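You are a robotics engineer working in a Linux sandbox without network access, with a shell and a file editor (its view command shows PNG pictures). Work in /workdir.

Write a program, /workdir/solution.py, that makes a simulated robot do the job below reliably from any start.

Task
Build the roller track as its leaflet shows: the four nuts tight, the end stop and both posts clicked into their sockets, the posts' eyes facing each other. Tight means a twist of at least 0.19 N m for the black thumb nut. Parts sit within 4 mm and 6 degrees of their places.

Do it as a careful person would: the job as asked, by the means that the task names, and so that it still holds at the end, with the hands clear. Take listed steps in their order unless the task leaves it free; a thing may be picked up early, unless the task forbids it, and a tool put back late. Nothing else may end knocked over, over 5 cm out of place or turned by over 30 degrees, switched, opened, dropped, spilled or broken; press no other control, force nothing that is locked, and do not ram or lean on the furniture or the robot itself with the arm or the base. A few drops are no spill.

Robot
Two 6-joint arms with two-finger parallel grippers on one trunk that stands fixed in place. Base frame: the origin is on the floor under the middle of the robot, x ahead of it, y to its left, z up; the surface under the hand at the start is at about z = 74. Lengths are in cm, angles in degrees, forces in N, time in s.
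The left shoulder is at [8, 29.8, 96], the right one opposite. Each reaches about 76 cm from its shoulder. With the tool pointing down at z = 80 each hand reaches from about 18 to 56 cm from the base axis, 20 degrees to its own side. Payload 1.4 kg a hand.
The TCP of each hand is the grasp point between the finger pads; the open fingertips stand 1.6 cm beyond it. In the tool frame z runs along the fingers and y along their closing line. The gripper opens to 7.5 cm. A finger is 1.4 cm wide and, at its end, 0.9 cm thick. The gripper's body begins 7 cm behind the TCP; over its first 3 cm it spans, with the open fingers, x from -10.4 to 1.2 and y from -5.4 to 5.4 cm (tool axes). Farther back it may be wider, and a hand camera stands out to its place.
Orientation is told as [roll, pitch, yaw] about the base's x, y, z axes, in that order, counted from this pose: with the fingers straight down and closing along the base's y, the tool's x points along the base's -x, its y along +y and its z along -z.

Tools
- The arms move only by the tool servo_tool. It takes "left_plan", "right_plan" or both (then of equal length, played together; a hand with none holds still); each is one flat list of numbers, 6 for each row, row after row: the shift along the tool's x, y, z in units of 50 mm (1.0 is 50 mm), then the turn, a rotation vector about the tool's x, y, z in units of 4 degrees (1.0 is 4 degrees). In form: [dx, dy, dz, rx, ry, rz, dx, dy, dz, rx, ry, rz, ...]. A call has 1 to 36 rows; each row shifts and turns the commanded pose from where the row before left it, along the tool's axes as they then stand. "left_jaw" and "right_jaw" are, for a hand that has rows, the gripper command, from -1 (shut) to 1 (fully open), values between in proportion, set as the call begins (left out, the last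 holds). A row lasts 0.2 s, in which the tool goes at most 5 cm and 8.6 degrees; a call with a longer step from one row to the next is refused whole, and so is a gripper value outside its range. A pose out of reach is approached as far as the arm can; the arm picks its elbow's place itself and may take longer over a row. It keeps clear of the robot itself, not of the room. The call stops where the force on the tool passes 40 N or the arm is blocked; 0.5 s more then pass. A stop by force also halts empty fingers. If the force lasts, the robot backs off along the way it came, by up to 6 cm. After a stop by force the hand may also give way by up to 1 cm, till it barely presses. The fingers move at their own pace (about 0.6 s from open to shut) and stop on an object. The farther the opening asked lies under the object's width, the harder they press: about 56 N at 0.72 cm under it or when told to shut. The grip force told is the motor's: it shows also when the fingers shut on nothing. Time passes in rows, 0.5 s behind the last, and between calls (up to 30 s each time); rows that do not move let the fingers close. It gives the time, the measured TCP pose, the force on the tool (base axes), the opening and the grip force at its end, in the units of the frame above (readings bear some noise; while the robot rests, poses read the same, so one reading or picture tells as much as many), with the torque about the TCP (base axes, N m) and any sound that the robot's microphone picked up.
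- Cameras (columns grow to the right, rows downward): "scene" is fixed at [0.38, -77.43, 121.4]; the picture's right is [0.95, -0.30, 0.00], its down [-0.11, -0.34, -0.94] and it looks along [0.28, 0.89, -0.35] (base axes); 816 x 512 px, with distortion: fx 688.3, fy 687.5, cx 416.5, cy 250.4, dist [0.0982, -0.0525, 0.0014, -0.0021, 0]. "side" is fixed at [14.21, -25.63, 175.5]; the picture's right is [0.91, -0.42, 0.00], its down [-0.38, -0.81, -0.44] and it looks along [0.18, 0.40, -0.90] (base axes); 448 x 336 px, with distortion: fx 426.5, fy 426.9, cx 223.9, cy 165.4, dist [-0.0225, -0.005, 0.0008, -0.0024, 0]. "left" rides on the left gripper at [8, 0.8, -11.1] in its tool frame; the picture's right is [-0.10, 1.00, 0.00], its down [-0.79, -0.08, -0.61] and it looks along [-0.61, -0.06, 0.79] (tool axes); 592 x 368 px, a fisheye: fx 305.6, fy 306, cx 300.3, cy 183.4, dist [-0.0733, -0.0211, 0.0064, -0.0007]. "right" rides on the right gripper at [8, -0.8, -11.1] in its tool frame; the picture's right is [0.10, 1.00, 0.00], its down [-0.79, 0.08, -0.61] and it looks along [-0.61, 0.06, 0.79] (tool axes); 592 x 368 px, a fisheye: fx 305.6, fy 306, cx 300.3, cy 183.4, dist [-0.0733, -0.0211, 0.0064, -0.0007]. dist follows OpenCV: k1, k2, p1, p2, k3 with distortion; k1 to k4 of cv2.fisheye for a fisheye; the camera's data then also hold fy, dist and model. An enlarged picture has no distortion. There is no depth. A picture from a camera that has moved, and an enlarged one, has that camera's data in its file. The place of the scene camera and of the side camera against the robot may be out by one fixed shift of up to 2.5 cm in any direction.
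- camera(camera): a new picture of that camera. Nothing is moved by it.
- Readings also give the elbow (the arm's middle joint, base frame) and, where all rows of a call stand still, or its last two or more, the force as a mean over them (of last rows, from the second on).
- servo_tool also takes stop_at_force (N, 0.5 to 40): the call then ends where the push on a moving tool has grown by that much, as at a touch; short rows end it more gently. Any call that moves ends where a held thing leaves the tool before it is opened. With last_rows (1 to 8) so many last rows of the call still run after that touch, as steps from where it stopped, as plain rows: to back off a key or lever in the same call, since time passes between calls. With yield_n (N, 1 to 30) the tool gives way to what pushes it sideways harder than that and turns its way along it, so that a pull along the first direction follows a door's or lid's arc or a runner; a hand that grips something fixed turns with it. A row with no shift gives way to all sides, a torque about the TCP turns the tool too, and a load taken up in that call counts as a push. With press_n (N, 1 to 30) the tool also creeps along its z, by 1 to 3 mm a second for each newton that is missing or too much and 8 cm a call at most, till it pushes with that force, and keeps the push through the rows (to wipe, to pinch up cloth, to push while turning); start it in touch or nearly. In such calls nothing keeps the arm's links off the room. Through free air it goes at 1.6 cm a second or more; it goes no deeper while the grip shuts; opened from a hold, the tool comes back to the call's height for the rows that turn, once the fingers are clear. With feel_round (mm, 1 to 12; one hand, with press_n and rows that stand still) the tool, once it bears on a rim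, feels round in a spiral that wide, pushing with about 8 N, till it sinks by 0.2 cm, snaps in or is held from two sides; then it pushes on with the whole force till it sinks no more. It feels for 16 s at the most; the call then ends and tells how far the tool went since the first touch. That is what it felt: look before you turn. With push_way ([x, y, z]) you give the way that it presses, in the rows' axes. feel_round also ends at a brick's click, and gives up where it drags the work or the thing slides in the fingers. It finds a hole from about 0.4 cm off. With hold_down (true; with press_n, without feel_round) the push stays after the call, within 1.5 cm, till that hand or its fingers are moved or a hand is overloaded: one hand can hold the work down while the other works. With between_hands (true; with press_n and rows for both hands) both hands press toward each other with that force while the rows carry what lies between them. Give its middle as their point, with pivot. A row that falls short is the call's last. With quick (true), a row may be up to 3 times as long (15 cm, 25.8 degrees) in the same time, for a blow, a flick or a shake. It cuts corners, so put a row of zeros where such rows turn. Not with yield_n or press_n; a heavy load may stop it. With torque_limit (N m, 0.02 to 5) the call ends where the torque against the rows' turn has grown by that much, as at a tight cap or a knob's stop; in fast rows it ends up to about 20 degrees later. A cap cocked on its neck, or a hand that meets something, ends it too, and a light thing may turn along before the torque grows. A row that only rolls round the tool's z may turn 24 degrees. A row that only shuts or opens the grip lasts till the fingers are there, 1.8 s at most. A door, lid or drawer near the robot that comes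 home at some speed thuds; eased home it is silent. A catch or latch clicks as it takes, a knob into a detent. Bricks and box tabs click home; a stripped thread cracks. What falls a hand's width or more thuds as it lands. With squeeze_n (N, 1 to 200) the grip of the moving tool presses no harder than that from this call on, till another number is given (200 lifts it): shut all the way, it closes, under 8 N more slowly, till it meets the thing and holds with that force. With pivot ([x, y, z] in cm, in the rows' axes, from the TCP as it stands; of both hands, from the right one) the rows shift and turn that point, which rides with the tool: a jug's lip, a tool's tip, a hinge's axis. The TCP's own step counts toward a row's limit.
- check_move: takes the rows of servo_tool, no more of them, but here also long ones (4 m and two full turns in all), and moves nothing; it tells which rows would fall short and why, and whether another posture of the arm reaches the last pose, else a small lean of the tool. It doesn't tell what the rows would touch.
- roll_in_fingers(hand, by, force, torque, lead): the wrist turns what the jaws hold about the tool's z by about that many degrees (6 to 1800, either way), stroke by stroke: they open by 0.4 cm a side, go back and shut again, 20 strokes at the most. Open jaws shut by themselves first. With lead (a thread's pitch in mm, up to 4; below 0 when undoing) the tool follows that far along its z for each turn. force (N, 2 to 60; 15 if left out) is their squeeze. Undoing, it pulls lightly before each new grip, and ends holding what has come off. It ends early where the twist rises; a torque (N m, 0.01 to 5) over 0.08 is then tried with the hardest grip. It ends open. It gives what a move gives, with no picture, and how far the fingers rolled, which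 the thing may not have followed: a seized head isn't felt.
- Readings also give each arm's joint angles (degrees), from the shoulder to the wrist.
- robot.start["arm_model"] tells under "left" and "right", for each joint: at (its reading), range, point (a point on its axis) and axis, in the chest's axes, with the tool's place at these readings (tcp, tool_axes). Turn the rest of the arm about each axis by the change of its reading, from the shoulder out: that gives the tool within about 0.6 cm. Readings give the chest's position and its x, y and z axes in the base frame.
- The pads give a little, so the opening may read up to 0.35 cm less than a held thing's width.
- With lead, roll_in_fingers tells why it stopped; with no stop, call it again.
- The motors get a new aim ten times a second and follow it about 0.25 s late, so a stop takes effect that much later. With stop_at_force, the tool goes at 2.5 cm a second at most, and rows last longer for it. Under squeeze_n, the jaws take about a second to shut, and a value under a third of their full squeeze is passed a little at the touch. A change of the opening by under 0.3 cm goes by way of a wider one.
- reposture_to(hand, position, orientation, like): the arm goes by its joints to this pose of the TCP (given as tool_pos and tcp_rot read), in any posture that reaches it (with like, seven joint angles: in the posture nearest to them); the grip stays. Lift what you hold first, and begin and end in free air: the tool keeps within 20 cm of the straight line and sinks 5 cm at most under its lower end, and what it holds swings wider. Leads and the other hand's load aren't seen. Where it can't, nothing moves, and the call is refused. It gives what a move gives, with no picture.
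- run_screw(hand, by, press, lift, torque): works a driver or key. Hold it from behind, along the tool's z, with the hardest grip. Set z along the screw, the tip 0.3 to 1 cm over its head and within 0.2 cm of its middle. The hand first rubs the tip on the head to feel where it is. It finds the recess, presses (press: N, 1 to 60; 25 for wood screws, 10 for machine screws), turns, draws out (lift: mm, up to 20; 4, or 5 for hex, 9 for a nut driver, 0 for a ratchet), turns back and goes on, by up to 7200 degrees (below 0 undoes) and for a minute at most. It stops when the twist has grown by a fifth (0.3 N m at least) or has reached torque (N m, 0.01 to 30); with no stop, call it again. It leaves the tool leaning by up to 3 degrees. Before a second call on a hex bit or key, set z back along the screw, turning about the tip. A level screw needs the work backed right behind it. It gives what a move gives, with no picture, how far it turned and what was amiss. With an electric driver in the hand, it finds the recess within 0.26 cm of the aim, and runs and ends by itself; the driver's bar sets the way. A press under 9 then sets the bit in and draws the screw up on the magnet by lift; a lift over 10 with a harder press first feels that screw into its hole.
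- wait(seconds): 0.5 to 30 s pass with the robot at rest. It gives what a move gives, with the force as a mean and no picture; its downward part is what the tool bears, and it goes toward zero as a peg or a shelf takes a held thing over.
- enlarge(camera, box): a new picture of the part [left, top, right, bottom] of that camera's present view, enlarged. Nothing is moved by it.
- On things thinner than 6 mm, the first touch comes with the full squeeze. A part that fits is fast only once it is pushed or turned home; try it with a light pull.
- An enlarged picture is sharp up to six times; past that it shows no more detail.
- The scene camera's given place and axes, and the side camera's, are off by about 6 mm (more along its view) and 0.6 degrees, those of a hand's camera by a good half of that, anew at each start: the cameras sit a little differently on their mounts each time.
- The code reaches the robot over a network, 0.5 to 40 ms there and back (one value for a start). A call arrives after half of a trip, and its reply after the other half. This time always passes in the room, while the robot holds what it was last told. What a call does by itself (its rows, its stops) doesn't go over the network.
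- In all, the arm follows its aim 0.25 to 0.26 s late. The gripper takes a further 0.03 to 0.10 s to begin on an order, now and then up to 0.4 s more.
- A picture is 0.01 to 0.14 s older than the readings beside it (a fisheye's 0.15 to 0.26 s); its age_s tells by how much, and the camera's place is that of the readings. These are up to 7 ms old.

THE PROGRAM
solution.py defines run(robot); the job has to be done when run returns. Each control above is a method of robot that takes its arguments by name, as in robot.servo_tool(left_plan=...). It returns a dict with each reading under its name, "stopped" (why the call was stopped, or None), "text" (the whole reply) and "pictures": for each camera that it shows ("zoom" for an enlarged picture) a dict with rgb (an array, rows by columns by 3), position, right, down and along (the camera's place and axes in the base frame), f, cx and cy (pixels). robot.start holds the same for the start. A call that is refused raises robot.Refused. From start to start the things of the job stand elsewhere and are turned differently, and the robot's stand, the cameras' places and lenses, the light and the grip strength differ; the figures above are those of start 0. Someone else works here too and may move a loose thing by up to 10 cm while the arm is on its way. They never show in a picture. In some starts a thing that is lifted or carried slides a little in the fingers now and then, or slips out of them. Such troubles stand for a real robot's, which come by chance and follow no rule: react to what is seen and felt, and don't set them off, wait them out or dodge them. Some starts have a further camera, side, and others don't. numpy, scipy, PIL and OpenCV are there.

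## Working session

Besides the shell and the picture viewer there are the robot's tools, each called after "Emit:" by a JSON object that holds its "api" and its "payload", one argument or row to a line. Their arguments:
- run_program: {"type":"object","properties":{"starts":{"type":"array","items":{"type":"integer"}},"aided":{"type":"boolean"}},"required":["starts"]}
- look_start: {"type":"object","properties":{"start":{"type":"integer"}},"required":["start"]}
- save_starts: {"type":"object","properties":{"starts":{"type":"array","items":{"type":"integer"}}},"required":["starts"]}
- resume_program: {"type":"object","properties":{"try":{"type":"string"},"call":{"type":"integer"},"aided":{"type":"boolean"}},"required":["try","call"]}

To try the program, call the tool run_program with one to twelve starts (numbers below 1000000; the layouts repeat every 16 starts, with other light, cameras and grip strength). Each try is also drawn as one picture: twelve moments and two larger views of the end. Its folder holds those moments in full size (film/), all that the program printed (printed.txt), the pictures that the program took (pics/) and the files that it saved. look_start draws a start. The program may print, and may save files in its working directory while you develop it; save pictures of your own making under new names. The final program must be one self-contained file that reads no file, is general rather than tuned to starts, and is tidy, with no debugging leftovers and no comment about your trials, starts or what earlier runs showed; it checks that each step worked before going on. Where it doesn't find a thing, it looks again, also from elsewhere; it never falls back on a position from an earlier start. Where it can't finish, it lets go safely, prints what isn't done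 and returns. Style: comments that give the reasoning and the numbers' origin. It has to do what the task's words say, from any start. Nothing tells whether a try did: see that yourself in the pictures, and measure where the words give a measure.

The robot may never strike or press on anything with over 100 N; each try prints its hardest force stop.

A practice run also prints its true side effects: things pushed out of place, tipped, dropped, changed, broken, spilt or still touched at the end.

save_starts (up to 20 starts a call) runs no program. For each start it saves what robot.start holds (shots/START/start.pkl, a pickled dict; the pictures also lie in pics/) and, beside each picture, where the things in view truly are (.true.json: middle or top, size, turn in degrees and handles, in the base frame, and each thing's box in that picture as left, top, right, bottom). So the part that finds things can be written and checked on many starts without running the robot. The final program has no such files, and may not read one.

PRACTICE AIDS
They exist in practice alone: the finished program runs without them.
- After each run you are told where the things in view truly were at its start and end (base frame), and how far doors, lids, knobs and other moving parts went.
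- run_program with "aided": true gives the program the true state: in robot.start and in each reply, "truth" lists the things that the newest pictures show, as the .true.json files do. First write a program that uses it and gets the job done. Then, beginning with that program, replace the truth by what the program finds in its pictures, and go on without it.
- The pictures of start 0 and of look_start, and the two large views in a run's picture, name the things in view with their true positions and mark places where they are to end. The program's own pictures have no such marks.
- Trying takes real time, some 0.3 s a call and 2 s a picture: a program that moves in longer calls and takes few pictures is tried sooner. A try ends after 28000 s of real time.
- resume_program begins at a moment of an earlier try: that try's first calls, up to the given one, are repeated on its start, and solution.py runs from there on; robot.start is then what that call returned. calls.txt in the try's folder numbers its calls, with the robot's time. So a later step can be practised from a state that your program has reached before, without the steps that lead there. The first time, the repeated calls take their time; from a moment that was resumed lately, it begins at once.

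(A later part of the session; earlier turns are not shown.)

```bash
cd /workdir; cat src/50* 
```

```text
# -------------------------------------------------------------------------------------------------------- calibration

LANDMARKS = ("bed", "full tray", "full rack")
LOOSE = {"rail": 2, "stop": 1, "sender": 1, "nut": 4, "reflector": 1}
POSTS = ("reflector", "sender")
STANDING = ("stop",) + POSTS


def sight(kind, view, guess=None):
    """Where a big thing stands before the camera: (kind, view, pose in the camera's frame, covariance), or None."""
    guesses = [guess] if guess is not None else candidates(kind, [view], lambda P: P[:, 0] < 72, 2, spread=0.5)
    fits = [Fit([Thing(kind, M)], [view], (2, 2, 2, 4, 4, 4), (1.5, 1, 0.6, 0.3, 0.15, 0.08)) for M in guesses]
    fit = max(fits, key=lambda f: f.score, default=None)
    if fit is None or fit.score < 0.58 or fit.count < 200:
        return None
    # Besides the fit's own error, play and flex put the hand some 0.08 cm and 0.15 degrees off in each posture.
    tool = inv(fit.pose) @ view.tool
    J = np.array([twist(tool @ step(e) @ inv(tool)) for e in np.diag(np.repeat([0.08, 0.15], 3))]).T
    return kind, view, inv(view.pose) @ fit.pose, 4 * np.linalg.inv(fit.information + 1e-3 * np.eye(6)) + J @ J.T


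def calibrate(arms, sightings):
    """Sets each arm's joint offsets so that the landmarks stand level and still. Returns their poses."""
    kinds = sorted({kind for kind, _, _, _ in sightings})
    roots = [np.linalg.cholesky(np.linalg.inv(cover)).T for _, _, _, cover in sightings]
    begun = {kind: view.pose @ N for kind, view, N, _ in sightings}
    doubt = np.array([0.3, 0.6, 0.9, 4, 1.5, 3.5, 0.15, 0.15, 0.2])  # the wrist has most of the error that the task tells of

    def unpack(x):
        arms[0].correct(x[:9].copy())
        arms[1].correct(x[9:18].copy())
        return {kind: shift(a, b, TABLE) @ Rz(c) for kind, (a, b, c) in zip(kinds, x[18:].reshape(-1, 3))}

    def errors(x):
        places = unpack(x)
        out = [x[:18] / np.tile(doubt, 2)]
        for (kind, view, N, _), root in zip(sightings, roots):
            D = inv(view.pose @ N) @ places[kind]
            out.append(root @ twist(D @ Rz(180) if D[0, 0] < 0 and LOOKS[kind][0] == 180 else D))
        return np.concatenate(out)

    x = np.concatenate([arm.errors for arm in arms] + [[*begun[kind][:2, 3], heading(begun[kind])] for kind in kinds])
    result = least_squares(errors, least_squares(errors, x, max_nfev=4).x, loss="cauchy", f_scale=3, max_nfev=8)
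    places = unpack(result.x)
    LOG("calib", *[a.errors for a in arms], "res", norm(result.fun[18:].reshape(-1, 6)).round(1))
    return places


# -------------------------------------------------------------------------------------------------------------- scene

class Scene:
    """The two arms and what is known of the table."""

    def __init__(self, robot):
        self.arms = [Arm(robot, side) for side in ("left", "right")]
        self.things, self.views, self.sightings, self.places = [], [], [], {}
        self.bed = self.leaflet = self.area = None
        self.stand = Thing("stand", np.eye(4))
        self.lost = []  # things to be looked for anew
        self.missed = []  # the tool's poses in grasps that failed
        self.stuck = []  # parts that cannot be moved aside

    def others(self, *left_out):
        return [thing for thing in self.things if thing not in left_out]

    def other(self, arm):
        return self.arms[arm is self.arms[0]]

    def floor(self, P):
        """The height to travel at: 3 cm over the posts, the tallest parts, and as far from the leaflet and the panel."""
        height = np.where(P[:, 0] < 19, 15.5, 12.4)  # the stand's slab ends at x = 16.4, 13.5 cm over the table
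        for thing in self.things:
            if thing.kind in ("leaflet", "panel"):
                x, y, _ = apply(inv(thing.pose), P).T
                over = np.minimum((x + 5.5) * np.sqrt(3), 30) * (abs(y - 13.7) < 25)
                height = np.maximum(height, over if thing.kind == "leaflet" else 16 * (x > -19) * (y > -1))
        return TABLE + height

    def park(self, arm):
        """Draws an arm in to its own side, out of the other's way, and turns its camera on the bed."""
        side = np.sign(arm.base[1])
        q = np.array([30 * side, -2, 8, -14, 0, 0.0])
        if self.bed:
            def astray(wrist):  # the bed should show above the fingertips, with the wrist bent no more than that needs
                way = unit(apply(inv(arm.forward(np.r_[q[:3], wrist]) @ arm.mount), self.bed.middle + (0, 0, 3)))
                return np.r_[way - (0, -0.3, 0.95), (wrist - q[3:]) / (200, 200, 600)]
            q[3:] = least_squares(astray, (-15, 0, -60 * side), bounds=((-50, -50, -105), (-12, 50, 105))).x
        if abs(q - arm.q).max() > 8:
            arm.travel(arm.forward(q), self.floor, width=0.5)

    def go(self, arm, M, **options):
        self.park(self.other(arm))
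        arm.travel(M, self.floor, **options)

    def overlook(self, arm, place, yaw=0.0, height=22.0):
        """Takes the camera as nearly over a place as the arm allows, seen along yaw from the arm's foot."""
        swing = np.degrees(np.arctan2(*(place - arm.base)[1::-1]))
        for back in range(40):
            M = shift(place[0], place[1], TABLE + height) @ Rz(swing) @ shift(-back) @ Ry(-min(back, 16)) @ Rz(yaw)
            M = M @ shift(3) @ DOWN
            if arm.margin(M) > 8:
                return self.go(arm, M, width=7.5)
        raise Trouble("no arm's posture looks at a place")

    def note_landmarks(self, view):
        self.views.append(view)
        for kind in LANDMARKS:
            guess = self.places.get(kind)
            if guess is None or shown(view, SOLIDS[kind], guess) > 0.4:
                seen = guess is not None and sight(kind, view, guess) or sight(kind, view)
                self.sightings += [seen] if seen else []
        if self.sightings and self.sightings[-1][1] is view:
            self.places = calibrate(self.arms, self.sightings)

    def check_camera(self, arm):
        """Finds how the camera sits, from the fingers; if the background hides their edges it waits for another."""
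        if arm.mount is arm.told_mount:
            views = []
            for width in (1.0, 6.0):
                arm.jaws(width)
                views.append(arm.zoom(0, 0.05, 0.4))
            mount = find_mount(arm, views)
            arm.mount = arm.mount if mount is None else mount

    def survey(self):
        """Each hand looks over its half of the table, and from two sides at a landmark to tell its joints apart."""
        for arm in self.arms:
            side = np.sign(arm.base[1])
            for x, y, pitch in ((37, 10, -5), (45, 12, -18), (49, 34, -18), (37, 34, -5)):
                self.go(arm, hand_pose(x, y * side, 98, 0, pitch), width=7.5)
                view = arm.zoom(0, -0.52, 0.85)
                self.check_camera(arm)
                self.note_landmarks(view)
            arm.white = np.median([view.white for view in self.views[-4:]], 0)
            if self.places:
                near = min(self.places.values(), key=lambda M: norm(M[:3, 3] - arm.base - (25, 0, 0)))[:3, 3]
                for yaw in (-75, 75):
                    self.overlook(arm, near, yaw)
                    self.note_landmarks(arm.look(near + box(pair(12), pair(12), (0, 4)), 0))
        for arm, y in itertools.product(self.arms, (22, 0, 48)):
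            if len(self.places) < len(LANDMARKS):
                self.overlook(arm, np.array([45, y * np.sign(arm.base[1]), TABLE]))
                self.note_landmarks(arm.zoom(0, -0.52, 0.85))
        if len(self.places) < len(LANDMARKS):
            raise Trouble("not found: " + ", ".join(kind for kind in LANDMARKS if kind not in self.places))
        self.bed, tray, rack = (Thing(kind.split()[-1], self.places[kind]) for kind in LANDMARKS)
        self.things = [self.bed, tray, rack, self.stand] + [Thing("plate", M, rack) for M in IN_RACK]
        self.things += [Thing("roller", M, tray) for M in IN_TRAY]
        fits = [Fit([Thing("leaflet", M)], self.views, (1, 1, 0.3, 0.3, 2, 3), (1.5, 1, 0.5, 0.25), self.things)
                for M in candidates("leaflet", self.views, lambda P: P[:, 0] > 45, 3, Rz(-40), 0.4)]
        best = max(fits, key=lambda fit: fit.score, default=None)
        if best and best.score > 0.35:
            self.leaflet = Thing("leaflet", level(best.pose))
            self.things.append(self.leaflet)
        LOG("leaflet", [round(f.score, 2) for f in fits])
        for kind, count in LOOSE.items():
            self.things += self.gather(kind, count)
        self.mark_off(self.unexplained())
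        self.views, self.sightings = [], []

    def vacant(self, P, others, gap=0.5):
        """Which places on the table are before the leaflet and clear of the other things."""
        free = np.full(len(P), True)
        if self.leaflet:
            x, y, _ = apply(inv(self.leaflet.pose), P).T
            free = (x < -2) & (x > -55) & (abs(y - 13.7) < 45)  # the bench is 50 cm deep there, the kit's share 70 wide
        for thing in others:
            sides = ConvexHull(apply(thing.pose, thing.solid.corners)[:, :2]).equations
            free &= (P[:, :2] @ sides[:, :2].T + sides[:, 2]).max(1) > gap
        return free

    def gather(self, kind, count, likely=(), fallen=False):
        """Finds the things of a kind; likely are poses to try first. A doubtful one is looked at from close by.

        While some are missing it looks from more places, and is a little less choosy each time.
        """
        more = [(x, y, yaw) for yaw in (0, 60) for x, y in itertools.product((52, 30), (-8, 18, -30, 42))]
        found, rejected, least = [], [], least_score(kind) + 0.02
        while True:
            known, guesses = self.things + found, list(likely)
            for rest in RESTS[kind] if fallen else RESTS[kind][:1]:
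                guesses += candidates(kind, self.views, lambda P: self.vacant(P, known + [t for _, t in rejected]),
                                      count + 5, rest, 0.15)
                for lift in (1, 2) if fallen and kind in PAINT else ():  # on top of something
                    guesses += candidates(kind, self.views, lambda P: self.vacant(P, [t for t in known if t.kind == kind]),
                                          2, shift(z=lift) @ rest, 0.15)
            ranked = sorted((vouch(kind, self.views, M, known) for M in guesses), key=lambda scored: -scored[0])
            LOG(kind, [(round(float(s), 2), M[:3, 3].round(1)) for s, M in ranked[:count + 2]])
            for score, M in ranked:
                thing = Thing(kind, M)
                if len(found) < count and score > least / 2 and self.apart(thing, found):
                    if score < least or kind in POSTS:
                        score, thing.local = self.look_closer(kind, M)
                    if score < least:
                        rejected.append((score, thing))
                    else:
                        found.append(thing)
            for score, thing in sorted(rejected, key=lambda scored: -scored[0]):
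                if len(found) < count and score >= least and self.apart(thing, found):
                    found.append(thing)
            if len(found) == count:
                for post in found if kind in POSTS else ():
                    post.local = eye_forward(post, self.views, self.things)
                return found
            if not more:
                raise Missing("not found: " + kind)
            least = max(0.92 * least, 0.7 * least_score(kind))
            for x, y, yaw in (more.pop(0), more.pop(0)):
                self.views.append(self.close_view(np.array([[x, y, TABLE]]), yaw, 15))

    def apart(self, thing, found):
        """Whether a thing is not one that is known already."""
        same = [t for t in self.things + found if t.kind == thing.kind and abs(t.middle[2] - thing.middle[2]) < 3]
        return self.vacant(thing.middle[None], same)[0]

    def look_closer(self, kind, guess):
        """Scores a candidate afresh in a close view, in which it may lie a centimetre from where it was expected."""
        thing = Thing(kind, guess)
        self.views.append(self.close_view(thing.bounds))
        rest = shift(*-thing.middle[:2], -TABLE) @ guess
        poses = [guess] + candidates(kind, self.views[-1:], lambda P: norm((P - thing.middle)[:, :2]) < 2.5, 1, rest)
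        turns = (0, 90, 180, 270) if kind in POSTS else (0,)
        found = [vouch(kind, self.views[-1:], M @ Rz(a), self.things) for M in poses for a in turns]
        LOG("  close", np.array([s for s, _ in found]))
        return max(found, key=first)

    def lie_of(self, nut):
        """The pose of a nut that may have fallen on its rim or its top, or lean on something.

        Its collar shows only from close by, and faintly; the rest that explains most edges there is taken.
        """
        views, found = [self.close_view(nut.bounds, yaw, 1.5) for yaw in (0, 70)], []
        for rest in RESTS["nut"]:
            guesses = [candidates("nut", [view], lambda P: norm((P - nut.middle)[:, :2]) < 2, 1, rest) for view in views]
            for lean, trust in ((0.2, 1), (8, 0.9)):
                fits = [best_fit([Thing("nut", M)], [view], (0.4, 0.4, 0.05 + lean / 40, lean, lean, 0.01 + tilt(rest) / 6),
                                 spread(0, 1, 0.3), self.things, reach=0.4) for view, some in zip(views, guesses) for M in some]
                if fits:
                    found.append((trust * sum(fit.count * (fit.score - 0.15) for fit in fits), max(fits, key=lambda f: f.score).pose))
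        LOG("lie", [(round(s), round(tilt(M)), M[2, 2] > 0) for s, M in found])
        return max(found, key=first)[1] if found else nut.pose

    def lie_of_plate(self, place, likely):
        """The pose of a plate that fell near a place. It may stand, lie or lean on anything, so its fits are left free."""
        def worth(fit):  # a chance fit has 0.3 of its outline on edges, a true one over 0.6 of some 500 points
            P = apply(fit.pose, SOLIDS["plate"].points)
            sunk = np.any([t.solid.gap(apply(inv(t.pose), P)) < 0.3 - 0.7 * (t.kind != "plate") for t in self.things], 0)
            pale = colour_score(LOOKS["plate"][2][-1:], fit.pose[None], self.views[-2:])[0]
            return fit.count * (fit.score - 0.3) * ramp(np.mean(sunk | (P[:, 2] < TABLE - 0.5)), 0.4, 0.1) * ramp(pale, 0.3, 0.7)

        def fit_at(M, leans):
            plate = Thing("plate", M)
            return best_fit([plate], self.views[-2:], (1.5, 1.5, 1.5, 20, 8, 8), [(0, 0, 0, *lean, 0) for lean in leans],
                            self.things, shift(*plate.middle) @ Rz(heading(M)), 1)

        for x, y in ((0, 0), (10, 0), (-8, 0), (0, 12), (0, -12)):
            if x or y:
                self.views += [self.close_view(np.array([place + (x, y, 0)]), yaw, 14) for yaw in (-30, 30)]
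            guesses = likely + [M for lift in (0, 1.5, 3, 4.5) for kind, rest in (("plate", np.eye(4)), ("lying plate", Rx(90) @ shift(0, 0.3, -3.6)))
                                for M in candidates(kind, self.views[-2:], lambda P: norm((P - place - (x, y, 0))[:, :2]) < 14,
                                                    3, shift(z=lift) @ rest, 0.15)]
            fits = sorted((fit_at(M, [(0, 0)]) for M in guesses), key=worth)[-3:]
            best = max(fits + [fit_at(fit.pose, [(0, 0), (0, 10), (0, -10), (20, 0), (-20, 0)]) for fit in fits], key=worth)
            LOG("plate", worth(best), best.score, best.count, [round(worth(f)) for f in fits], Thing("plate", best.pose).middle, tilt(best.pose))
            if worth(best) > 90:
                return best.pose
        raise Missing("not found: plate")

    def close_view(self, points, yaw=0.0, spare=3.0):
        arm = min(self.arms, key=lambda a: norm(points.mean(0) - a.base))
        self.overlook(arm, points.mean(0), yaw, 17)
        return arm.look(points, spare)

    def unexplained(self):
        """Points over the table that no view shows against bare table, and that no known thing explains."""
        P = box(np.arange(14, 80, 0.5), np.arange(-48, 56, 0.5), [TABLE + 1.5])
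        for view in self.views:
            at, seen = lookup(view, apply(inv(view.pose), P))
            P = P[~seen | (view.colour("pale")[at] < 128)]
        return P[self.vacant(P, self.things, 1.0)]

    def mark_off(self, points):
        """Notes the kit's share of the bench, which is all that is known to be firm and free, and what is beside it.

        The neighbours' leaflets stand in line with the kit's own. Their coloured boxes show among the points; the
        grey panel does not, but it keeps 8 cm behind the tape that the kit's left end nearly touches.
        """
        frame = self.leaflet.pose if self.leaflet else shift(75, 0, TABLE)
        P = np.vstack([apply(inv(frame), thing.bounds) for thing in self.things if thing.kind not in ("stand", "leaflet")])
        (front, right, _), (back, left, _) = P.min(0), P.max(0)
        self.area = Thing("area", frame, solid=Solid([box((front + 1.5, back + 1.5), (right - 1.5, left + 1.5), (0, 1))]))
        self.things += [Thing("panel", frame @ shift(y=left + 6)), Thing("leaflet", frame @ shift(2, right - 40))]
        corner, mask = np.array([front + 4, right - 15]), np.zeros((100, 180), np.uint8)
        cells = np.round((apply(inv(frame), points)[:, :2] - corner) / 0.5).astype(int)
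        mask[tuple(cells[((cells >= 0) & (cells < mask.shape)).all(1)].T)] = 1
        for operation in (cv2.MORPH_CLOSE, cv2.MORPH_OPEN):  # closes the gaps of lettering, then drops specks and lines
            mask = cv2.morphologyEx(mask, operation, np.ones((5, 5), np.uint8))
        for y, x, wide, long, _ in cv2.connectedComponentsWithStats(mask)[2][1:] * 0.5:
            solid = Solid([box((x - 0.5, x + long), (y - 0.5, y + wide), (0, 2.5)) + (*corner, 0)])
            if not right < solid.middle[1] < left:
                self.things.append(Thing("box", frame, solid=solid))
```

```bash
cd /workdir; sed -n 1,260p src/60* 
```

```text
# ----------------------------------------------------------------------------------------------------------- planning

class Part:
    """How a kind of part is handled.

    widths gives, for each turn of the fingers' closing line from its y, how wide it is there. The TCP goes at height
    and at one of the offsets along the fingers' breadth. They may come askew by one of rolls and swivels, for the part
    to right itself as they shut. It fits its seat in each of turns. At clear above the seat it is a centimetre over all
    that is built; it meets the seat at entry above it, and finds its way in when it is no more than play aside.
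    """

    def __init__(self, widths, height, turns, clear, entry, play, offsets=(), rolls=(), swivels=()):
        self.widths, self.height, self.turns = widths, height, turns
        self.clear, self.entry, self.play = clear, entry, play
        self.offsets, self.rolls, self.swivels = ([0] + [a * s for a in sizes for s in SIGNS]
                                                  for sizes in (offsets, rolls, swivels))


PARTS = {  # in the leaflet's order
    "plate": Part({0: 0.6}, 3.9, (0, 180), 7.8, 4.6, 0.2, (1.8, 5.4), (5, 10, 15)),
    "roller": Part({90: 2.0}, 0.7, (0, 180), 3.9, 2.05, 0.2, (1, 1.4, 1.8), (5, 10, 15, 20)),
    "rail": Part({0: 1.6}, 1.8, (0, 180), 3.6, 2.2, 0.12, (3, 6, 9.5), (4, 8, 12)),
    "nut": Part(dict.fromkeys(range(0, 180, 20), 2.4), 1.95, range(0, 360, 20), 2.6, 1.0, 0.18, (), (6, 12, 17)),
    "stop": Part({90: 0.96, 0: 4.4}, 7.3, (0, 180), 8.2, 0.8, 0.13, (), (5, 10), (15, 30, 45)),
    "reflector": Part({0: 1.94, 90: 1.94}, 8.2, (0,), 7.0, 0.8, 0.13, (), (5,), (15, 30)),
}
PARTS["sender"] = PARTS["reflector"]
SEATS = {
    "plate": [shift(0, GAUGE * s, BED_TOP) for s in SIGNS],
    "roller": [shift(x, 0, 4.4) for x in NOTCHES],
    "rail": [shift(0, GAUGE * s, PILLAR_TOP) for s in SIGNS],
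    "nut": [shift(STUD_X * sx, GAUGE * sy, RAIL_TOP) for sx in SIGNS for sy in SIGNS],
    "stop": [shift(STUD_X, 0, BED_TOP)],
    "reflector": [shift(0, SOCKET_Y, BED_TOP) @ Rz(180)],
    "sender": [shift(0, -SOCKET_Y, BED_TOP)],
}
FLAT = ("rail", "nut")  # these are gripped with the fingertips nearly on the table


def clearance(bodies, things, least):
    """The narrowest gap between any of the (solid, pose) bodies and any of the things, up to least."""
    corners = np.array([apply(M, solid.bounds) for solid, M in bodies]).reshape(-1, 8, 3)
    for thing in things:
        back, (low, high) = inv(thing.pose), thing.solid.bounds[[0, -1]]
        C = apply(back, corners)
        for k in np.flatnonzero(((C.max(1) > low - least) & (C.min(1) < high + least)).all(1)):
            solid, N = bodies[k][0], back @ bodies[k][1]
            for a, P in ((thing.solid, apply(N, solid.points)), (solid, apply(inv(N), thing.solid.points))):
                P = P[((P > a.bounds[0] - least) & (P < a.bounds[-1] + least)).all(1)]
                least = min(least, a.gap(P).min()) if len(P) else least
            if least < 0:
                return least
    return least


class Grasp:
    """pick is the tool's pose on the part as the fingers come, hold its pose once they have righted the part.

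    Costs here and below are rough ranks of risk; a plan under 2 is an easy one.
    """

    def __init__(self, kind, yaw, offset, pitch, roll, swivel, last):
        part, flat = PARTS[kind], kind in FLAT
        self.width, lean = part.widths[yaw % 180], np.abs(np.sin(np.radians([pitch, roll])))
        # A leaning fingertip must be higher by what its corner dips. A post's head reaches out toward its eye.
        at = shift(y=0.2 * (kind in POSTS)) @ Rz(yaw) @ shift(offset, 0, part.height + flat * (0.6 * lean[0] - TIP))
        hand = Ry(pitch) @ shift(z=TIP * flat) @ DOWN
        slot = shift(z=(0.7 - part.height) * (kind == "plate"))  # a plate can only tilt about the rack's slot
        self.pick = shift(z=flat * lean[1] * (self.width / 2 + 0.6)) @ at @ Rz(swivel) @ slot @ Rx(roll) @ inv(slot) @ hand
        self.hold, self.roll, self.swivel = at @ hand, roll, swivel
        self.key = offset, pitch, 0 if last and kind == "nut" else yaw  # alike for grasps that end in the same poses
        self.opening = self.width + (0.7 if kind == "roller" else 1.4 if flat else 2) + abs(swivel) / 20
        self.opening += abs(roll) / 12 * (kind == "plate")
        self.cost = (roll / {"roller": 25}.get(kind, 7)) ** 2 + (swivel / 25) ** 2
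        self.cost += abs(pitch) / 50 + abs(offset) / 30 + (self.width > 3)
        if last:  # a leaning or off-centre hold makes a part harder to aim
            self.cost += (pitch / 30) ** 2 + (offset / 6) ** 2


def hover(M):
    """The pose back along the fingers from which a part is first looked at, with the fingertips over all parts."""
    return M @ shift(z=min(M[2, 3] - TABLE - 12.5, -5) / -M[2, 2])


@functools.lru_cache(None)
def grasps(kind, last):
    """All grasps, cheapest first; last tells that the part goes into its seat with them."""
    part, pitches = PARTS[kind], (0, -6, -12, -18, -26, -34, -42, 6, 12, 18, 24, 30)
    pitches += (-50, -58) if kind in STANDING else (3,) if kind == "roller" else ()
    ways = [(yaw + half, offset, pitch, roll, swivel) for (yaw, width), half, offset, pitch, roll, swivel in itertools.product(
        part.widths.items(), (0, 180), part.offsets, pitches, part.rolls, part.swivels) if width < 3 or not (roll or swivel)]
    return sorted((Grasp(kind, *way, last) for way in ways), key=lambda grasp: grasp.cost)


class Tipper:
    """A grasp on a fallen part, whose pads cross the part's axis at height and end beyond cm past it.

    The part is set down at put, pitched by lie, and comes to rest at rest; both have its middle over the origin.
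    """
    roll = swivel = 0

    def __init__(self, kind, yaw, pitch, lie, height, beyond, width):
        at = shift(y=0.2 * (kind in POSTS and height > 6)) @ Rz(yaw) @ shift(z=height)
        self.pick = self.hold = at @ Ry(pitch) @ shift(z=TIP - beyond) @ DOWN
        self.width, self.opening = width, width + 1.4
        self.put, self.rest = (resting(kind, Ry(a)) for a in (lie, 90 * round(lie / 90) if kind == "nut" else lie))


def ways(kind, lies, *grips):
    """Tippers for each {pitch: lie} and (height, beyond, width), in all the turns that a part's shape makes alike."""
    period = {"nut": 20, "stop": 180}.get(kind, 90)
    return [[Tipper(kind, yaw, pitch, lie, height, beyond, width) for yaw in range(90 * (width < 1), 360, period)]
            for pitch, lie in lies.items() for height, beyond, width in grips]  # only the stop's blade is that thin


# For each way that a part can fall: the ways to tip it a quarter turn back, and those that only take it to a roomier spot.
# Near the table the hand can lean 46 degrees toward its camera and 36 toward its palm. A nut tips by itself from its top
# onto its rim beyond 65 degrees, and onto its collar within 37 of upright; its lies leave 12 degrees to spare.
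STAND_UP = dict.fromkeys((-54, -62, 48, 58), 0)
FALLS = {
    "nut": [(ways("nut", {-70: 24, -54: 12, 44: -24}, (0.9, 0.5, 2.4)), ways("nut", {-90: 90, 90: -90}, (0.9, 0.5, 2.4))),
            (ways("nut", {134: -103, -144: 102}, (0.5, 0.5, 2.4)), ways("nut", dict.fromkeys((180, 160, -160), 180), (0.5, 0.5, 2.4)))],
    "stop": [(ways("stop", STAND_UP, (6, 0.15, 4.4), (3.8, 0.4, 4.4), (5.3, 0.6, 0.96)),
              ways("stop", {-96: 96, -120: 96, 96: -96, 72: -96}, (5.5, 0.3, 4.4), (2.2, 0.6, 4.4)))],
} | {kind: [(ways(kind, STAND_UP, (7.3, 0.55, 1.94)),
             ways(kind, {-91: 91, -115: 91, 91: -91, 67: -91}, (7.3, 0.6, 1.94), (0.6, 0.6, 2.2)))] for kind in POSTS}


class Crosswise:
    """A grasp on the two long edges of a plate that lies with its y up (side 1) or down, the camera toward its -x.

    Both fingertips end at least beyond cm past the plate's underside.
    """
    swivel = 0

    def __init__(self, side, offset, pitch, roll, beyond):
        dips = np.abs(np.sin(np.radians([pitch, roll]))) @ (-0.5, 2.3)
        self.pick = self.hold = (shift(offset, 0, 2.3) @ Rx(roll - 90 * side) @ shift(z=-0.3 - beyond - dips)
                                 @ Ry(pitch) @ shift(z=TIP) @ DOWN)
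        self.width, self.opening, self.roll, self.lie = 4.6, 5.9, roll, 90 * side
        self.cost = 3 + (roll / 10) ** 2 + abs(pitch) / 30 + abs(offset) / 5 - 2 * beyond


BY_END = shift(-9, 0, 1.6) @ Ry(90)  # the tool's pose on a plate that it holds by 2.5 cm of its end


def meeting(arm, lie):
    """The pose of a plate, turned by lie about its length, where both hands reach it with 13 degrees to all joints' stops."""
    side = np.sign(arm.base[1])
    return shift(37, 5 * side, 94) @ Rz(50 * side) @ Ry(26) @ Rx(lie - 15 * side) @ shift(z=-2.3)


class Plan:
    """An arm takes a thing with a grasp to a goal: its seat in the bed's frame or, without one, a spot on the table.

    With no grasp it hooks the thing, the tool at hook in the thing's frame, and drags it there. bodies is the room
    that all this takes.
    """

    def __init__(self, cost, thing, arm, grasp, goal, bodies=(), hook=None):
        self.cost, self.thing, self.arm, self.grasp, self.goal = cost, thing, arm, grasp, goal
        self.bodies, self.hook = list(bodies), hook
        self.seat = self.origin = self.grip = None  # origin is the thing's pose before the lift, grip that in the tool
        self.upright = None  # the grasp with which a plate goes on after it has been turned upright
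        self.rim = -np.inf  # the tool's height when a nut lies on the tip of its stud
        self.presses = 0  # how often a part was pressed into its socket with the whole force and did not snap


CLEARING = 3.5  # the cost of first moving a small part out of the way


def tightness(bodies, things):
    """A cost for the gap to things of one sort, by its share of a comfortable one. Loose things are less well known."""
    need, extra = (0.8, 0) if things[0].holder or things[0].kind not in LOOSE else (1.5, things[0].kind in STANDING)
    share = (clearance(bodies, things, need + extra) - extra) / need
    return 4 * (1 - share) ** 2 if share > 0.12 else np.inf


def approach(arm, M, width, depth):
    """The hand's bodies on the last depth cm of its way to M."""
    return [body for back in (0, 2, 5, 8) if back <= depth for body in arm.bodies(M @ shift(z=-back), width)]


class Planner(Scene):
    def strain(self, arm, *poses):
        """A cost for coming near a joint's stop, where there is little room to correct."""
        margin = np.inf
        for M in poses:
            margin = min(margin, arm.margin(M))
            if margin < 2:
                return np.inf
        return max(14 - margin, 0) / 10

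    def crowding(self, bodies, thing):
        """A cost for the nearness of the table and of the other things to these bodies."""
        # The fingers may touch the table, whose height is known to some 0.4 cm.
        lowest = min(apply(M, solid.corners)[:, 2].min() - 1.4 * (solid in (PALM, CAMERA)) for solid, M in bodies)
        if lowest < TABLE - 0.4:
            return np.inf
        others = self.others(thing)
        loose = [t for t in others if not t.holder and t.kind in LOOSE]
        # So may they the floor that a fallen part lies on; and a rail may be laid on the tray's floor.
        perched = not thing.holder and thing.bounds[:, 2].min() > TABLE + 0.4 and lowest > TABLE + 0.4
        cost = tightness(bodies, [Thing(t.kind, t.pose, solid=BARE[t.kind])
                                  if perched and t.kind in BARE or (t.kind, thing.kind) == ("tray", "rail") else t
                                  for t in others if t not in loose])
        share = clearance([(GUARD, M) for solid, M in bodies if solid is PALM], [self.stand], 1.4) / 1.4
        cost += 8 * (1 - share) ** 2 if share > 0.12 else np.inf
        for t in loose if cost < np.inf else ():
            cost += min(tightness(bodies, [t]), np.inf if t.kind == "rail" or t in self.stuck else CLEARING)
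        return cost

    def reaching(self, arm, thing, grasp):
        M = thing.pose @ grasp.pick
        return approach(arm, M, grasp.opening, 8) + [(thing.solid, M @ inv(grasp.hold))] * bool(grasp.swivel)

    def room(self, arm, thing, grasp):
        """A cost for what is in the way of a grasp or hides the thing just before it, and for its having failed."""
        M = thing.pose @ grasp.pick
        if thing.kind == "plate" and thing.holder:
            # Tilted away from the rack's middle, a plate wedges in its slot and takes the rack along.
            if (thing.local @ grasp.pick @ inv(grasp.hold))[1, 2] * np.sign(thing.local[1, 3]) > 0.1:
                return np.inf
        cost = self.crowding(self.reaching(arm, thing, grasp), thing)
        if cost < np.inf and not thing.holder:
            P, eye = apply(thing.pose, thing.solid.points[::3]), (M @ shift(z=-2) @ arm.mount)[:3, 3]
            hidden = [other.solid.hides(apply(inv(other.pose), P), apply(inv(other.pose), eye), 0.3)
                      for other in self.others(thing) if norm(other.middle - eye) < 15 + other.solid.radius]
            share = np.any(hidden, 0).mean() if hidden else 0
            cost += 3 * share / (1.4 - share)
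        return cost + self.failed(M)

    def failed(self, M):
        return 2 * sum(norm(twist(inv(F) @ M) / (1.5, 1.5, 1.5, 10, 10, 10)) < 1 for F in self.missed)

    def best_goal(self, arm, thing, hold, width, goals, bound):
        """The cost and the tool's pose of the best (cost, pose) goal, cheapest first, for a part that is held so."""
        part, ranked, best = PARTS[thing.kind], [], (np.inf, None)
        for cost, goal in goals:
            if cost >= bound or len(ranked) >= 25:
                break
            cost += self.strain(arm, goal @ hold, shift(z=part.clear) @ goal @ hold)
            ranked += [(cost, goal @ hold)] if cost < bound else []
        for cost, M in sorted(ranked, key=first):
            if cost < min(best[0], bound):
                best = min(best, (cost + self.crowding(approach(arm, M, width + 0.7, 2), thing), M), key=first)
        return best

    def cheapest(self, thing, goals, last, bound=25.0):
        """The cheapest plan under a bound that takes a thing to one of the goals, or only lifts it; None if none does."""
        best, known, pose, least = None, {}, thing.pose, goals[0] if goals else (0, None)
        for grasp, arm in itertools.product(grasps(thing.kind, last), self.arms):
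            if grasp.cost + least[0] >= bound:
                break
            key = arm.side, grasp.key
            cost = grasp.cost + known.get(key, least)[0]
            if cost < bound:
                own = grasp.cost + self.strain(arm, pose @ grasp.pick, hover(pose @ grasp.pick))
                if goals and own + least[0] < bound and key not in known:
                    known[key] = self.best_goal(arm, thing, grasp.hold, grasp.width, goals, bound)
```

```bash
cd /workdir; sed -n 260,500p src/60* 
```

```text
                    known[key] = self.best_goal(arm, thing, grasp.hold, grasp.width, goals, bound)
                cost = own + known.get(key, least)[0]
            if cost < bound:
                cost += self.room(arm, thing, grasp)
            if cost < bound:
                best, bound = Plan(cost, thing, arm, grasp, known[key][1] @ inv(grasp.hold) if goals else None), cost - 0.3
        if best and goals:
            best.bodies = self.reaching(best.arm, thing, best.grasp)
            best.bodies += approach(best.arm, best.goal @ best.grasp.hold, best.grasp.width + 0.7, 2)
        return best

    def seatings(self, kind, seat):
        """The poses in which a part fills its seat, with their costs."""
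        rolls = (0, -8, 8, -16, 16) if kind == "roller" else (0,)
        return [(abs(roll) / 40, self.bed.pose @ seat @ Rz(a) @ Ry(roll)) for roll in rolls for a in PARTS[kind].turns]

    def free_spots(self, thing, rest, shunned=()):
        """Frames on the table in which a thing can rest clear of some bodies, with a cost for narrowness, cheapest first."""
        corner, cell, found = np.array([20.0, -36.0]), 0.5, []
        cells = box(*(np.arange(a, a + 80, cell) for a in corner), [TABLE])
        free = self.vacant(cells, self.others(thing), 0) & ~self.vacant(cells, [self.area], 0)
        for solid, M in shunned:
            if apply(M, solid.corners)[:, 2].min() < TABLE + thing.solid.bounds[-1, 2] + 2.5:
                free &= self.vacant(cells, [Thing("body", M, solid=solid)], 1)
        gaps = cv2.distanceTransform(np.pad(free.reshape(160, 160)[1:-1, 1:-1], 1).astype(np.uint8), cv2.DIST_L2, 5) * cell
        cells = cells.reshape(160, 160, 3)[:96:3, ::3].reshape(-1, 3)
        for angle in range(0, 360, 360 if thing.kind == "nut" else 15):
            P = (cells[:, None, :2] + apply(Rz(angle) @ rest, thing.solid.points)[:, :2] - corner) / cell
            gap = gaps[tuple(np.moveaxis(np.round(P).astype(int).clip(0, 159), -1, 0))].min(1)
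            found += [(max(5 - gap[k], 0) / 2 + norm(cells[k] - thing.middle) / 100, shift(*cells[k]) @ Rz(angle))
                      for k in np.flatnonzero(gap > 1.4)[::3 if thing.kind in STANDING else 1]]
        for tray, x, angle in itertools.product(self.things, (0, -2, 2), (0, 180)):
            if (tray.kind, thing.kind) == ("tray", "rail"):  # its floor is bare by then, and its ends are open
                M = tray.pose @ shift(x, 0, 0.45) @ Rz(angle)
                found.append((abs(x) / 10 + 2 * self.crowding([(thing.solid, M)], thing), M))
        return [spot for spot in sorted(found, key=first)[:1200] if spot[0] < np.inf]

    def spots(self, thing, seat, shunned=()):
        """The free spots, with the cost of going on from there to the seat added."""
        holds, known, goals = [], {}, self.seatings(thing.kind, seat)
        for grasp, arm in itertools.product(grasps(thing.kind, True), self.arms):
            bound, key = min([cost for cost, _, _ in holds] + [8]) + 0.7, (arm.side, grasp.key)
            if not grasp.roll and not grasp.swivel and grasp.cost < bound:
                known[key] = known.get(key) or self.best_goal(arm, thing, grasp.hold, grasp.width, goals, bound)
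                holds.append((grasp.cost + known[key][0], arm, grasp))
        holds, rest = sorted(holds, key=first)[:4], RESTS[thing.kind][0]
        spots = [(cost, M @ rest) for cost, M in self.free_spots(thing, rest, shunned)]
        return sorted(((cost + min([6] + [c + self.strain(arm, hover(M @ grasp.pick), M @ grasp.pick) for c, arm, grasp in holds]), M)
                       for cost, M in spots), key=first)

    def plan(self, things, seat, relays):
        """The best way to fill a seat with one of the things: at once or, if that is hard, by way of a free spot.

        Each relay so far makes another less welcome. A roller would not lie still on the table, nor a plate stand.
        """
        best, kind = None, things[0].kind
        for thing in things:
            if kind in FALLS and thing.pose[2, 2] < 0.8:
                return self.righting(thing, seat)
            if kind == "plate" and not thing.holder:  # a fallen one goes first, as it may lie in the other's way
                best, things = self.turning_up(thing, seat) if tilt(thing.pose) > 25 else None, [thing]
        for thing in things:
            if not best or best.cost > 2:
                best = self.cheapest(thing, self.seatings(kind, seat), True, best.cost - 1 if best else 25) or best
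        if best:
            best.seat = inv(self.bed.pose) @ best.goal
        for thing in things:
            if not best or best.seat is not None and best.cost > 3 + 2 * relays and kind in LOOSE:
                spots = self.spots(thing, seat)
                best = spots and self.cheapest(thing, spots, False, best.cost - 0.5 - relays if best else 25) or best
        if kind == "rail" and (not best or best.cost > 5):
            best = self.raking(min(things, key=lambda rail: rail.middle[0]), seat, best.cost if best else 30) or best
        return best

    def next_move(self, things, seat, relays):
        """The plan for a seat or, if small parts are in its way, the one that stands the first of them aside."""
        plan, shunned, seen = self.plan(things, seat, relays), [], []
        while plan:
            seen.append(plan.thing)
            blockers = [t for t in self.others(plan.thing) if not t.holder and t.kind in LOOSE
                        and tightness(plan.bodies, [t]) > CLEARING]
            if not blockers:
                return plan
            thing, shunned = blockers[0], shunned + plan.bodies
            spots = thing not in seen and self.spots(thing, SEATS[thing.kind][0], shunned)
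            plan = spots and self.cheapest(thing, spots, False)
            if not plan:
                self.stuck.append(thing)
                return self.next_move(things, seat, relays)
        raise Astray(things[0], "cannot be brought to its seat from where it seems to be")

    def leaning(self, arm, thing, M, width):
        """A cost for the hand's coming to M at a thing."""
        cost = self.strain(arm, M, hover(M))
        return cost + self.crowding(approach(arm, M, width, 8), thing) if cost < np.inf else cost

    def taking(self, thing, pose, puts):
        """The cheapest (cost, arm, grasp, end) that takes a part from a pose, with a level closing line, to one of the puts."""
        best = np.inf, None, None, None
        for cost, arm, way, end in puts:
            for grasp in way:
                M = pose @ grasp.pick
                if cost + 0.5 < best[0] and abs(M[2, 1]) < 0.2 and M[2, 2] < -0.6:
                    own = self.leaning(arm, thing, M, grasp.opening) + self.failed(M)
                    best = min(best, (cost + own, arm, grasp, end), key=first)
        return best

    def putting(self, thing, some_ways, spots, then=None):
        """For each arm and way the cheapest put, (cost, arm, way, tool's pose), with that of going on to one of then."""
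        found, least = [], then[0][0] if then else 0
        for arm, way in itertools.product(self.arms, some_ways):
            best, bound = [], least + 9
            for (cost, spot), angle in itertools.product(spots, range(0, 360, 30 if thing.kind == "nut" else 360)):
                if cost + least >= bound:
                    break
                spot = spot @ Rz(angle)
                M = spot @ way[0].put @ way[0].hold
                cost += self.leaning(arm, thing, M, way[0].opening)
                if then is not None:
                    cost += self.taking(thing, spot @ way[0].rest, then)[0] if cost + least < bound else np.inf
                if cost < bound:
                    best, bound = [(cost, arm, way, M)], cost - 0.5
            found += best
        return sorted(found, key=first)

    def righting(self, thing, seat):
        """The next plan for a fallen part, or None. It is worked out backward from the part's standing upright."""
        puts, spots = None, self.spots(thing, seat)[::3]
        for tips, shifts in FALLS[thing.kind][:1 + (thing.pose[2, 2] < -0.7)]:
            puts = self.putting(thing, tips, spots, puts)
            spots = self.free_spots(thing, RESTS[thing.kind][1])
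        best = self.taking(thing, thing.pose, puts)
        if puts and best[0] > puts[0][0] + 4:
            puts = [(cost + 2, *put) for cost, *put in self.putting(thing, shifts, spots[::7], puts)]
            best = min(best, self.taking(thing, thing.pose, puts), key=first)
        cost, arm, grasp, end = best
        if cost == np.inf:
            return None
        bodies = self.reaching(arm, thing, grasp) + approach(arm, end, grasp.width + 0.7, 2)
        return Plan(cost, thing, arm, grasp, end @ inv(grasp.hold), bodies)

    def passing(self, arm, hold, lie):
        """A cost for an arm's coming to hold a plate at the meeting while the other hand has it by the end."""
        M = meeting(arm, lie)
        helper = [Thing("body", N, solid=solid) for solid, N in self.other(arm).bodies(M @ BY_END, 5)]
        gap = clearance(approach(arm, M @ hold, 6, 5), helper, 4)
        return self.strain(arm, M @ hold, M @ hold @ shift(z=-6)) + (4 - gap if gap > 2 else np.inf)

    def turning_up(self, plate, seat):
        """The cheapest plan for a lying plate, or None: a hand takes it crosswise, and the other turns it upright for it."""
        best, bound, lying, goals = None, 30, plate.pose, self.seatings("plate", seat)
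        for arm in self.arms:
            holds = [Grasp("plate", 0, offset, pitch, 0, 0, True) for offset in (0, 1.8) for pitch in (0, -6, -12, -18, -26, 12)]
            rest, M, upright = min(((grasp.cost + cost + self.passing(arm, grasp.hold, 0), M, grasp) for grasp in holds
                                    for cost, M in [self.best_goal(arm, plate, grasp.hold, grasp.width, goals, 25)]), key=first)
            for pose, way in itertools.product((lying, lying @ Rz(180)), itertools.product(
                    (1.8, -1.8, 5.4, -5.4), (0, -12, 12, -24, 24, -36), (0, -10, 10, -20, 20), (0.5, 0.1))):
                plate.local, grasp = pose, Crosswise(np.sign(pose[2, 1]), *way)
                cost = rest + grasp.cost + self.strain(arm, pose @ grasp.pick, hover(pose @ grasp.pick))
                if cost < bound and (pose @ grasp.pick)[2, 2] < -0.5:
                    cost += self.room(arm, plate, grasp)
                    cost += self.passing(arm, grasp.hold, grasp.lie) if cost < bound else 0
                    if cost < bound:
                        best, bound = Plan(cost, plate, arm, grasp, M @ inv(upright.hold), self.reaching(arm, plate, grasp)), cost - 0.2
                        best.upright, best.origin = upright, pose
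        plate.local = best.origin if best else lying
        return best

    def hooks(self, rail, places):
        """The tool's poses in a rail's frame that put the shut fingers to one of the places, cheapest first.

        A place is a cost and a frame on the rail's side, with its y pointing out of it. The fingertips go 0.2 cm over
        the table and 0.6 cm off the side.
        """
        found = []
        for arm, (cost, place), lean, spin in itertools.product(self.arms, places, (10, 18, 26, 34, 42, 48), range(-110, 111, 22)):
            A = rail.pose @ place
            swing = np.degrees(np.arctan2(*(apply(A, (0, 1.5, 0)) - arm.base)[1::-1]))
            M = Rz(swing - heading(A)) @ Ry(-lean) @ Rz(spin) @ DOWN
            P = np.vstack([apply(M, finger.points) for finger in SOLID_FINGERS])
            P = P[P[:, 2] < P[:, 2].min() + 1.1]
            M = A @ shift(-P[:, 0].mean(), 0.6 - P[:, 1].min(), 0.2 - P[:, 2].min()) @ M
            found.append((cost + (lean / 35) ** 2 + self.strain(arm, M, hover(M)), arm, inv(rail.pose) @ M))
        return sorted((hook for hook in found if hook[0] < np.inf), key=first)

    def drags(self, rail):
        """The ways to drag a rail: hooks, and the poses that it goes through, the last one first.

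        It bears on its ends, so pulled from behind it turns about the end that is farther from the fingers.
        """
        start, behind = rail.pose, np.sign(rail.pose[0, 1])
        for end in SIGNS:
            hooks = self.hooks(rail, [(3 / x, shift(end * x, 0.8 * behind) @ Rz(90 - 90 * behind)) for x in (9, 6, 3)])
            for angle in (12, 18, 25, 33, 42):
                yield hooks, [start @ shift(-11.5 * end) @ Rz(-behind * end * a) @ shift(11.5 * end) for a in np.arange(angle, 2, -4.0)]
            hooks = self.hooks(rail, [(2, shift(11.82 * end) @ Rz(-90 * end))])
            for way in (8, 13):
                yield hooks, [start @ shift(-end * way)]

    def raking(self, rail, seat, bound):
        """The cheapest plan under a bound that drags a far rail nearer, counting what it takes to go on from there."""
        best, start = None, rail.pose
        relay = 0.5 + min([cost for cost, _ in self.spots(rail, seat)] + [6])
        for hooks, poses in self.drags(rail):
            swept, goal = [(rail.solid, M) for M in poses], poses[0]
            base = self.crowding(swept, rail) if hooks else np.inf
            if base < bound and base + hooks[0][0] < bound:
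                rail.local, spare = goal, min(bound - base - hooks[0][0], 12)
                direct = self.cheapest(rail, self.seatings("rail", seat), True, spare)
                lift = self.cheapest(rail, None, False, (direct.cost if direct else spare) - relay)
                rail.local = start
                base += lift.cost + relay if lift else direct.cost if direct else 15 + (goal - start)[0, 3] / 2
            for cost, arm, hook in hooks:
                if base + cost >= bound:
                    break
                M, pull = start @ hook, apply(goal, hook[:3, 3]) - apply(start, hook[:3, 3])
                bodies = approach(arm, M, 0, 5) + [b for t in (1, 2, 3) for b in arm.bodies(shift(*pull * t / 3) @ M, 0)]
                cost += base + self.strain(arm, shift(*pull) @ M) + self.crowding(bodies, rail)
                if cost < bound:
                    best, bound = Plan(cost, rail, arm, None, goal, bodies + swept, hook), cost - 0.3
        return best

    def stroke(self, nut, near):
        """The arm and its poses, in the bed's frame, for a long clockwise turn of a nut; the arm near is preferred.

        A hand that leans keeps its wrist nearer to the nut's axis, so it can turn a nut farther away.
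        """
        best, at = (0, None, None), shift(*nut.local[:2, 3], RAIL_TOP + 0.2)
        for arm, pitch in itertools.product(self.arms, (0, -6, -12, -18, -24)):
            hold, run = Grasp("nut", 0, 0, pitch, 0, 0, True).hold, []
            swing = np.degrees(np.arctan2(*(nut.middle - arm.base)[1::-1])) - heading(self.bed.pose)
            for yaw in range(120, -121, -8):
                M = self.bed.pose @ at @ Rz(swing + yaw) @ hold
                free = self.strain(arm, M, M @ shift(z=-3)) < 1 and self.crowding(arm.bodies(M, 3.6), nut) < CLEARING
                run = run + [at @ Rz(swing + yaw) @ hold] if free else []
                best = max(best, (min(len(run), 24) * (1 + pitch / 60) * (1 + (arm is near)), arm, run[-24:]), key=first)
        if best[0] < 3:
            raise Trouble("no arm can turn a nut there")
        return best[1:]
```

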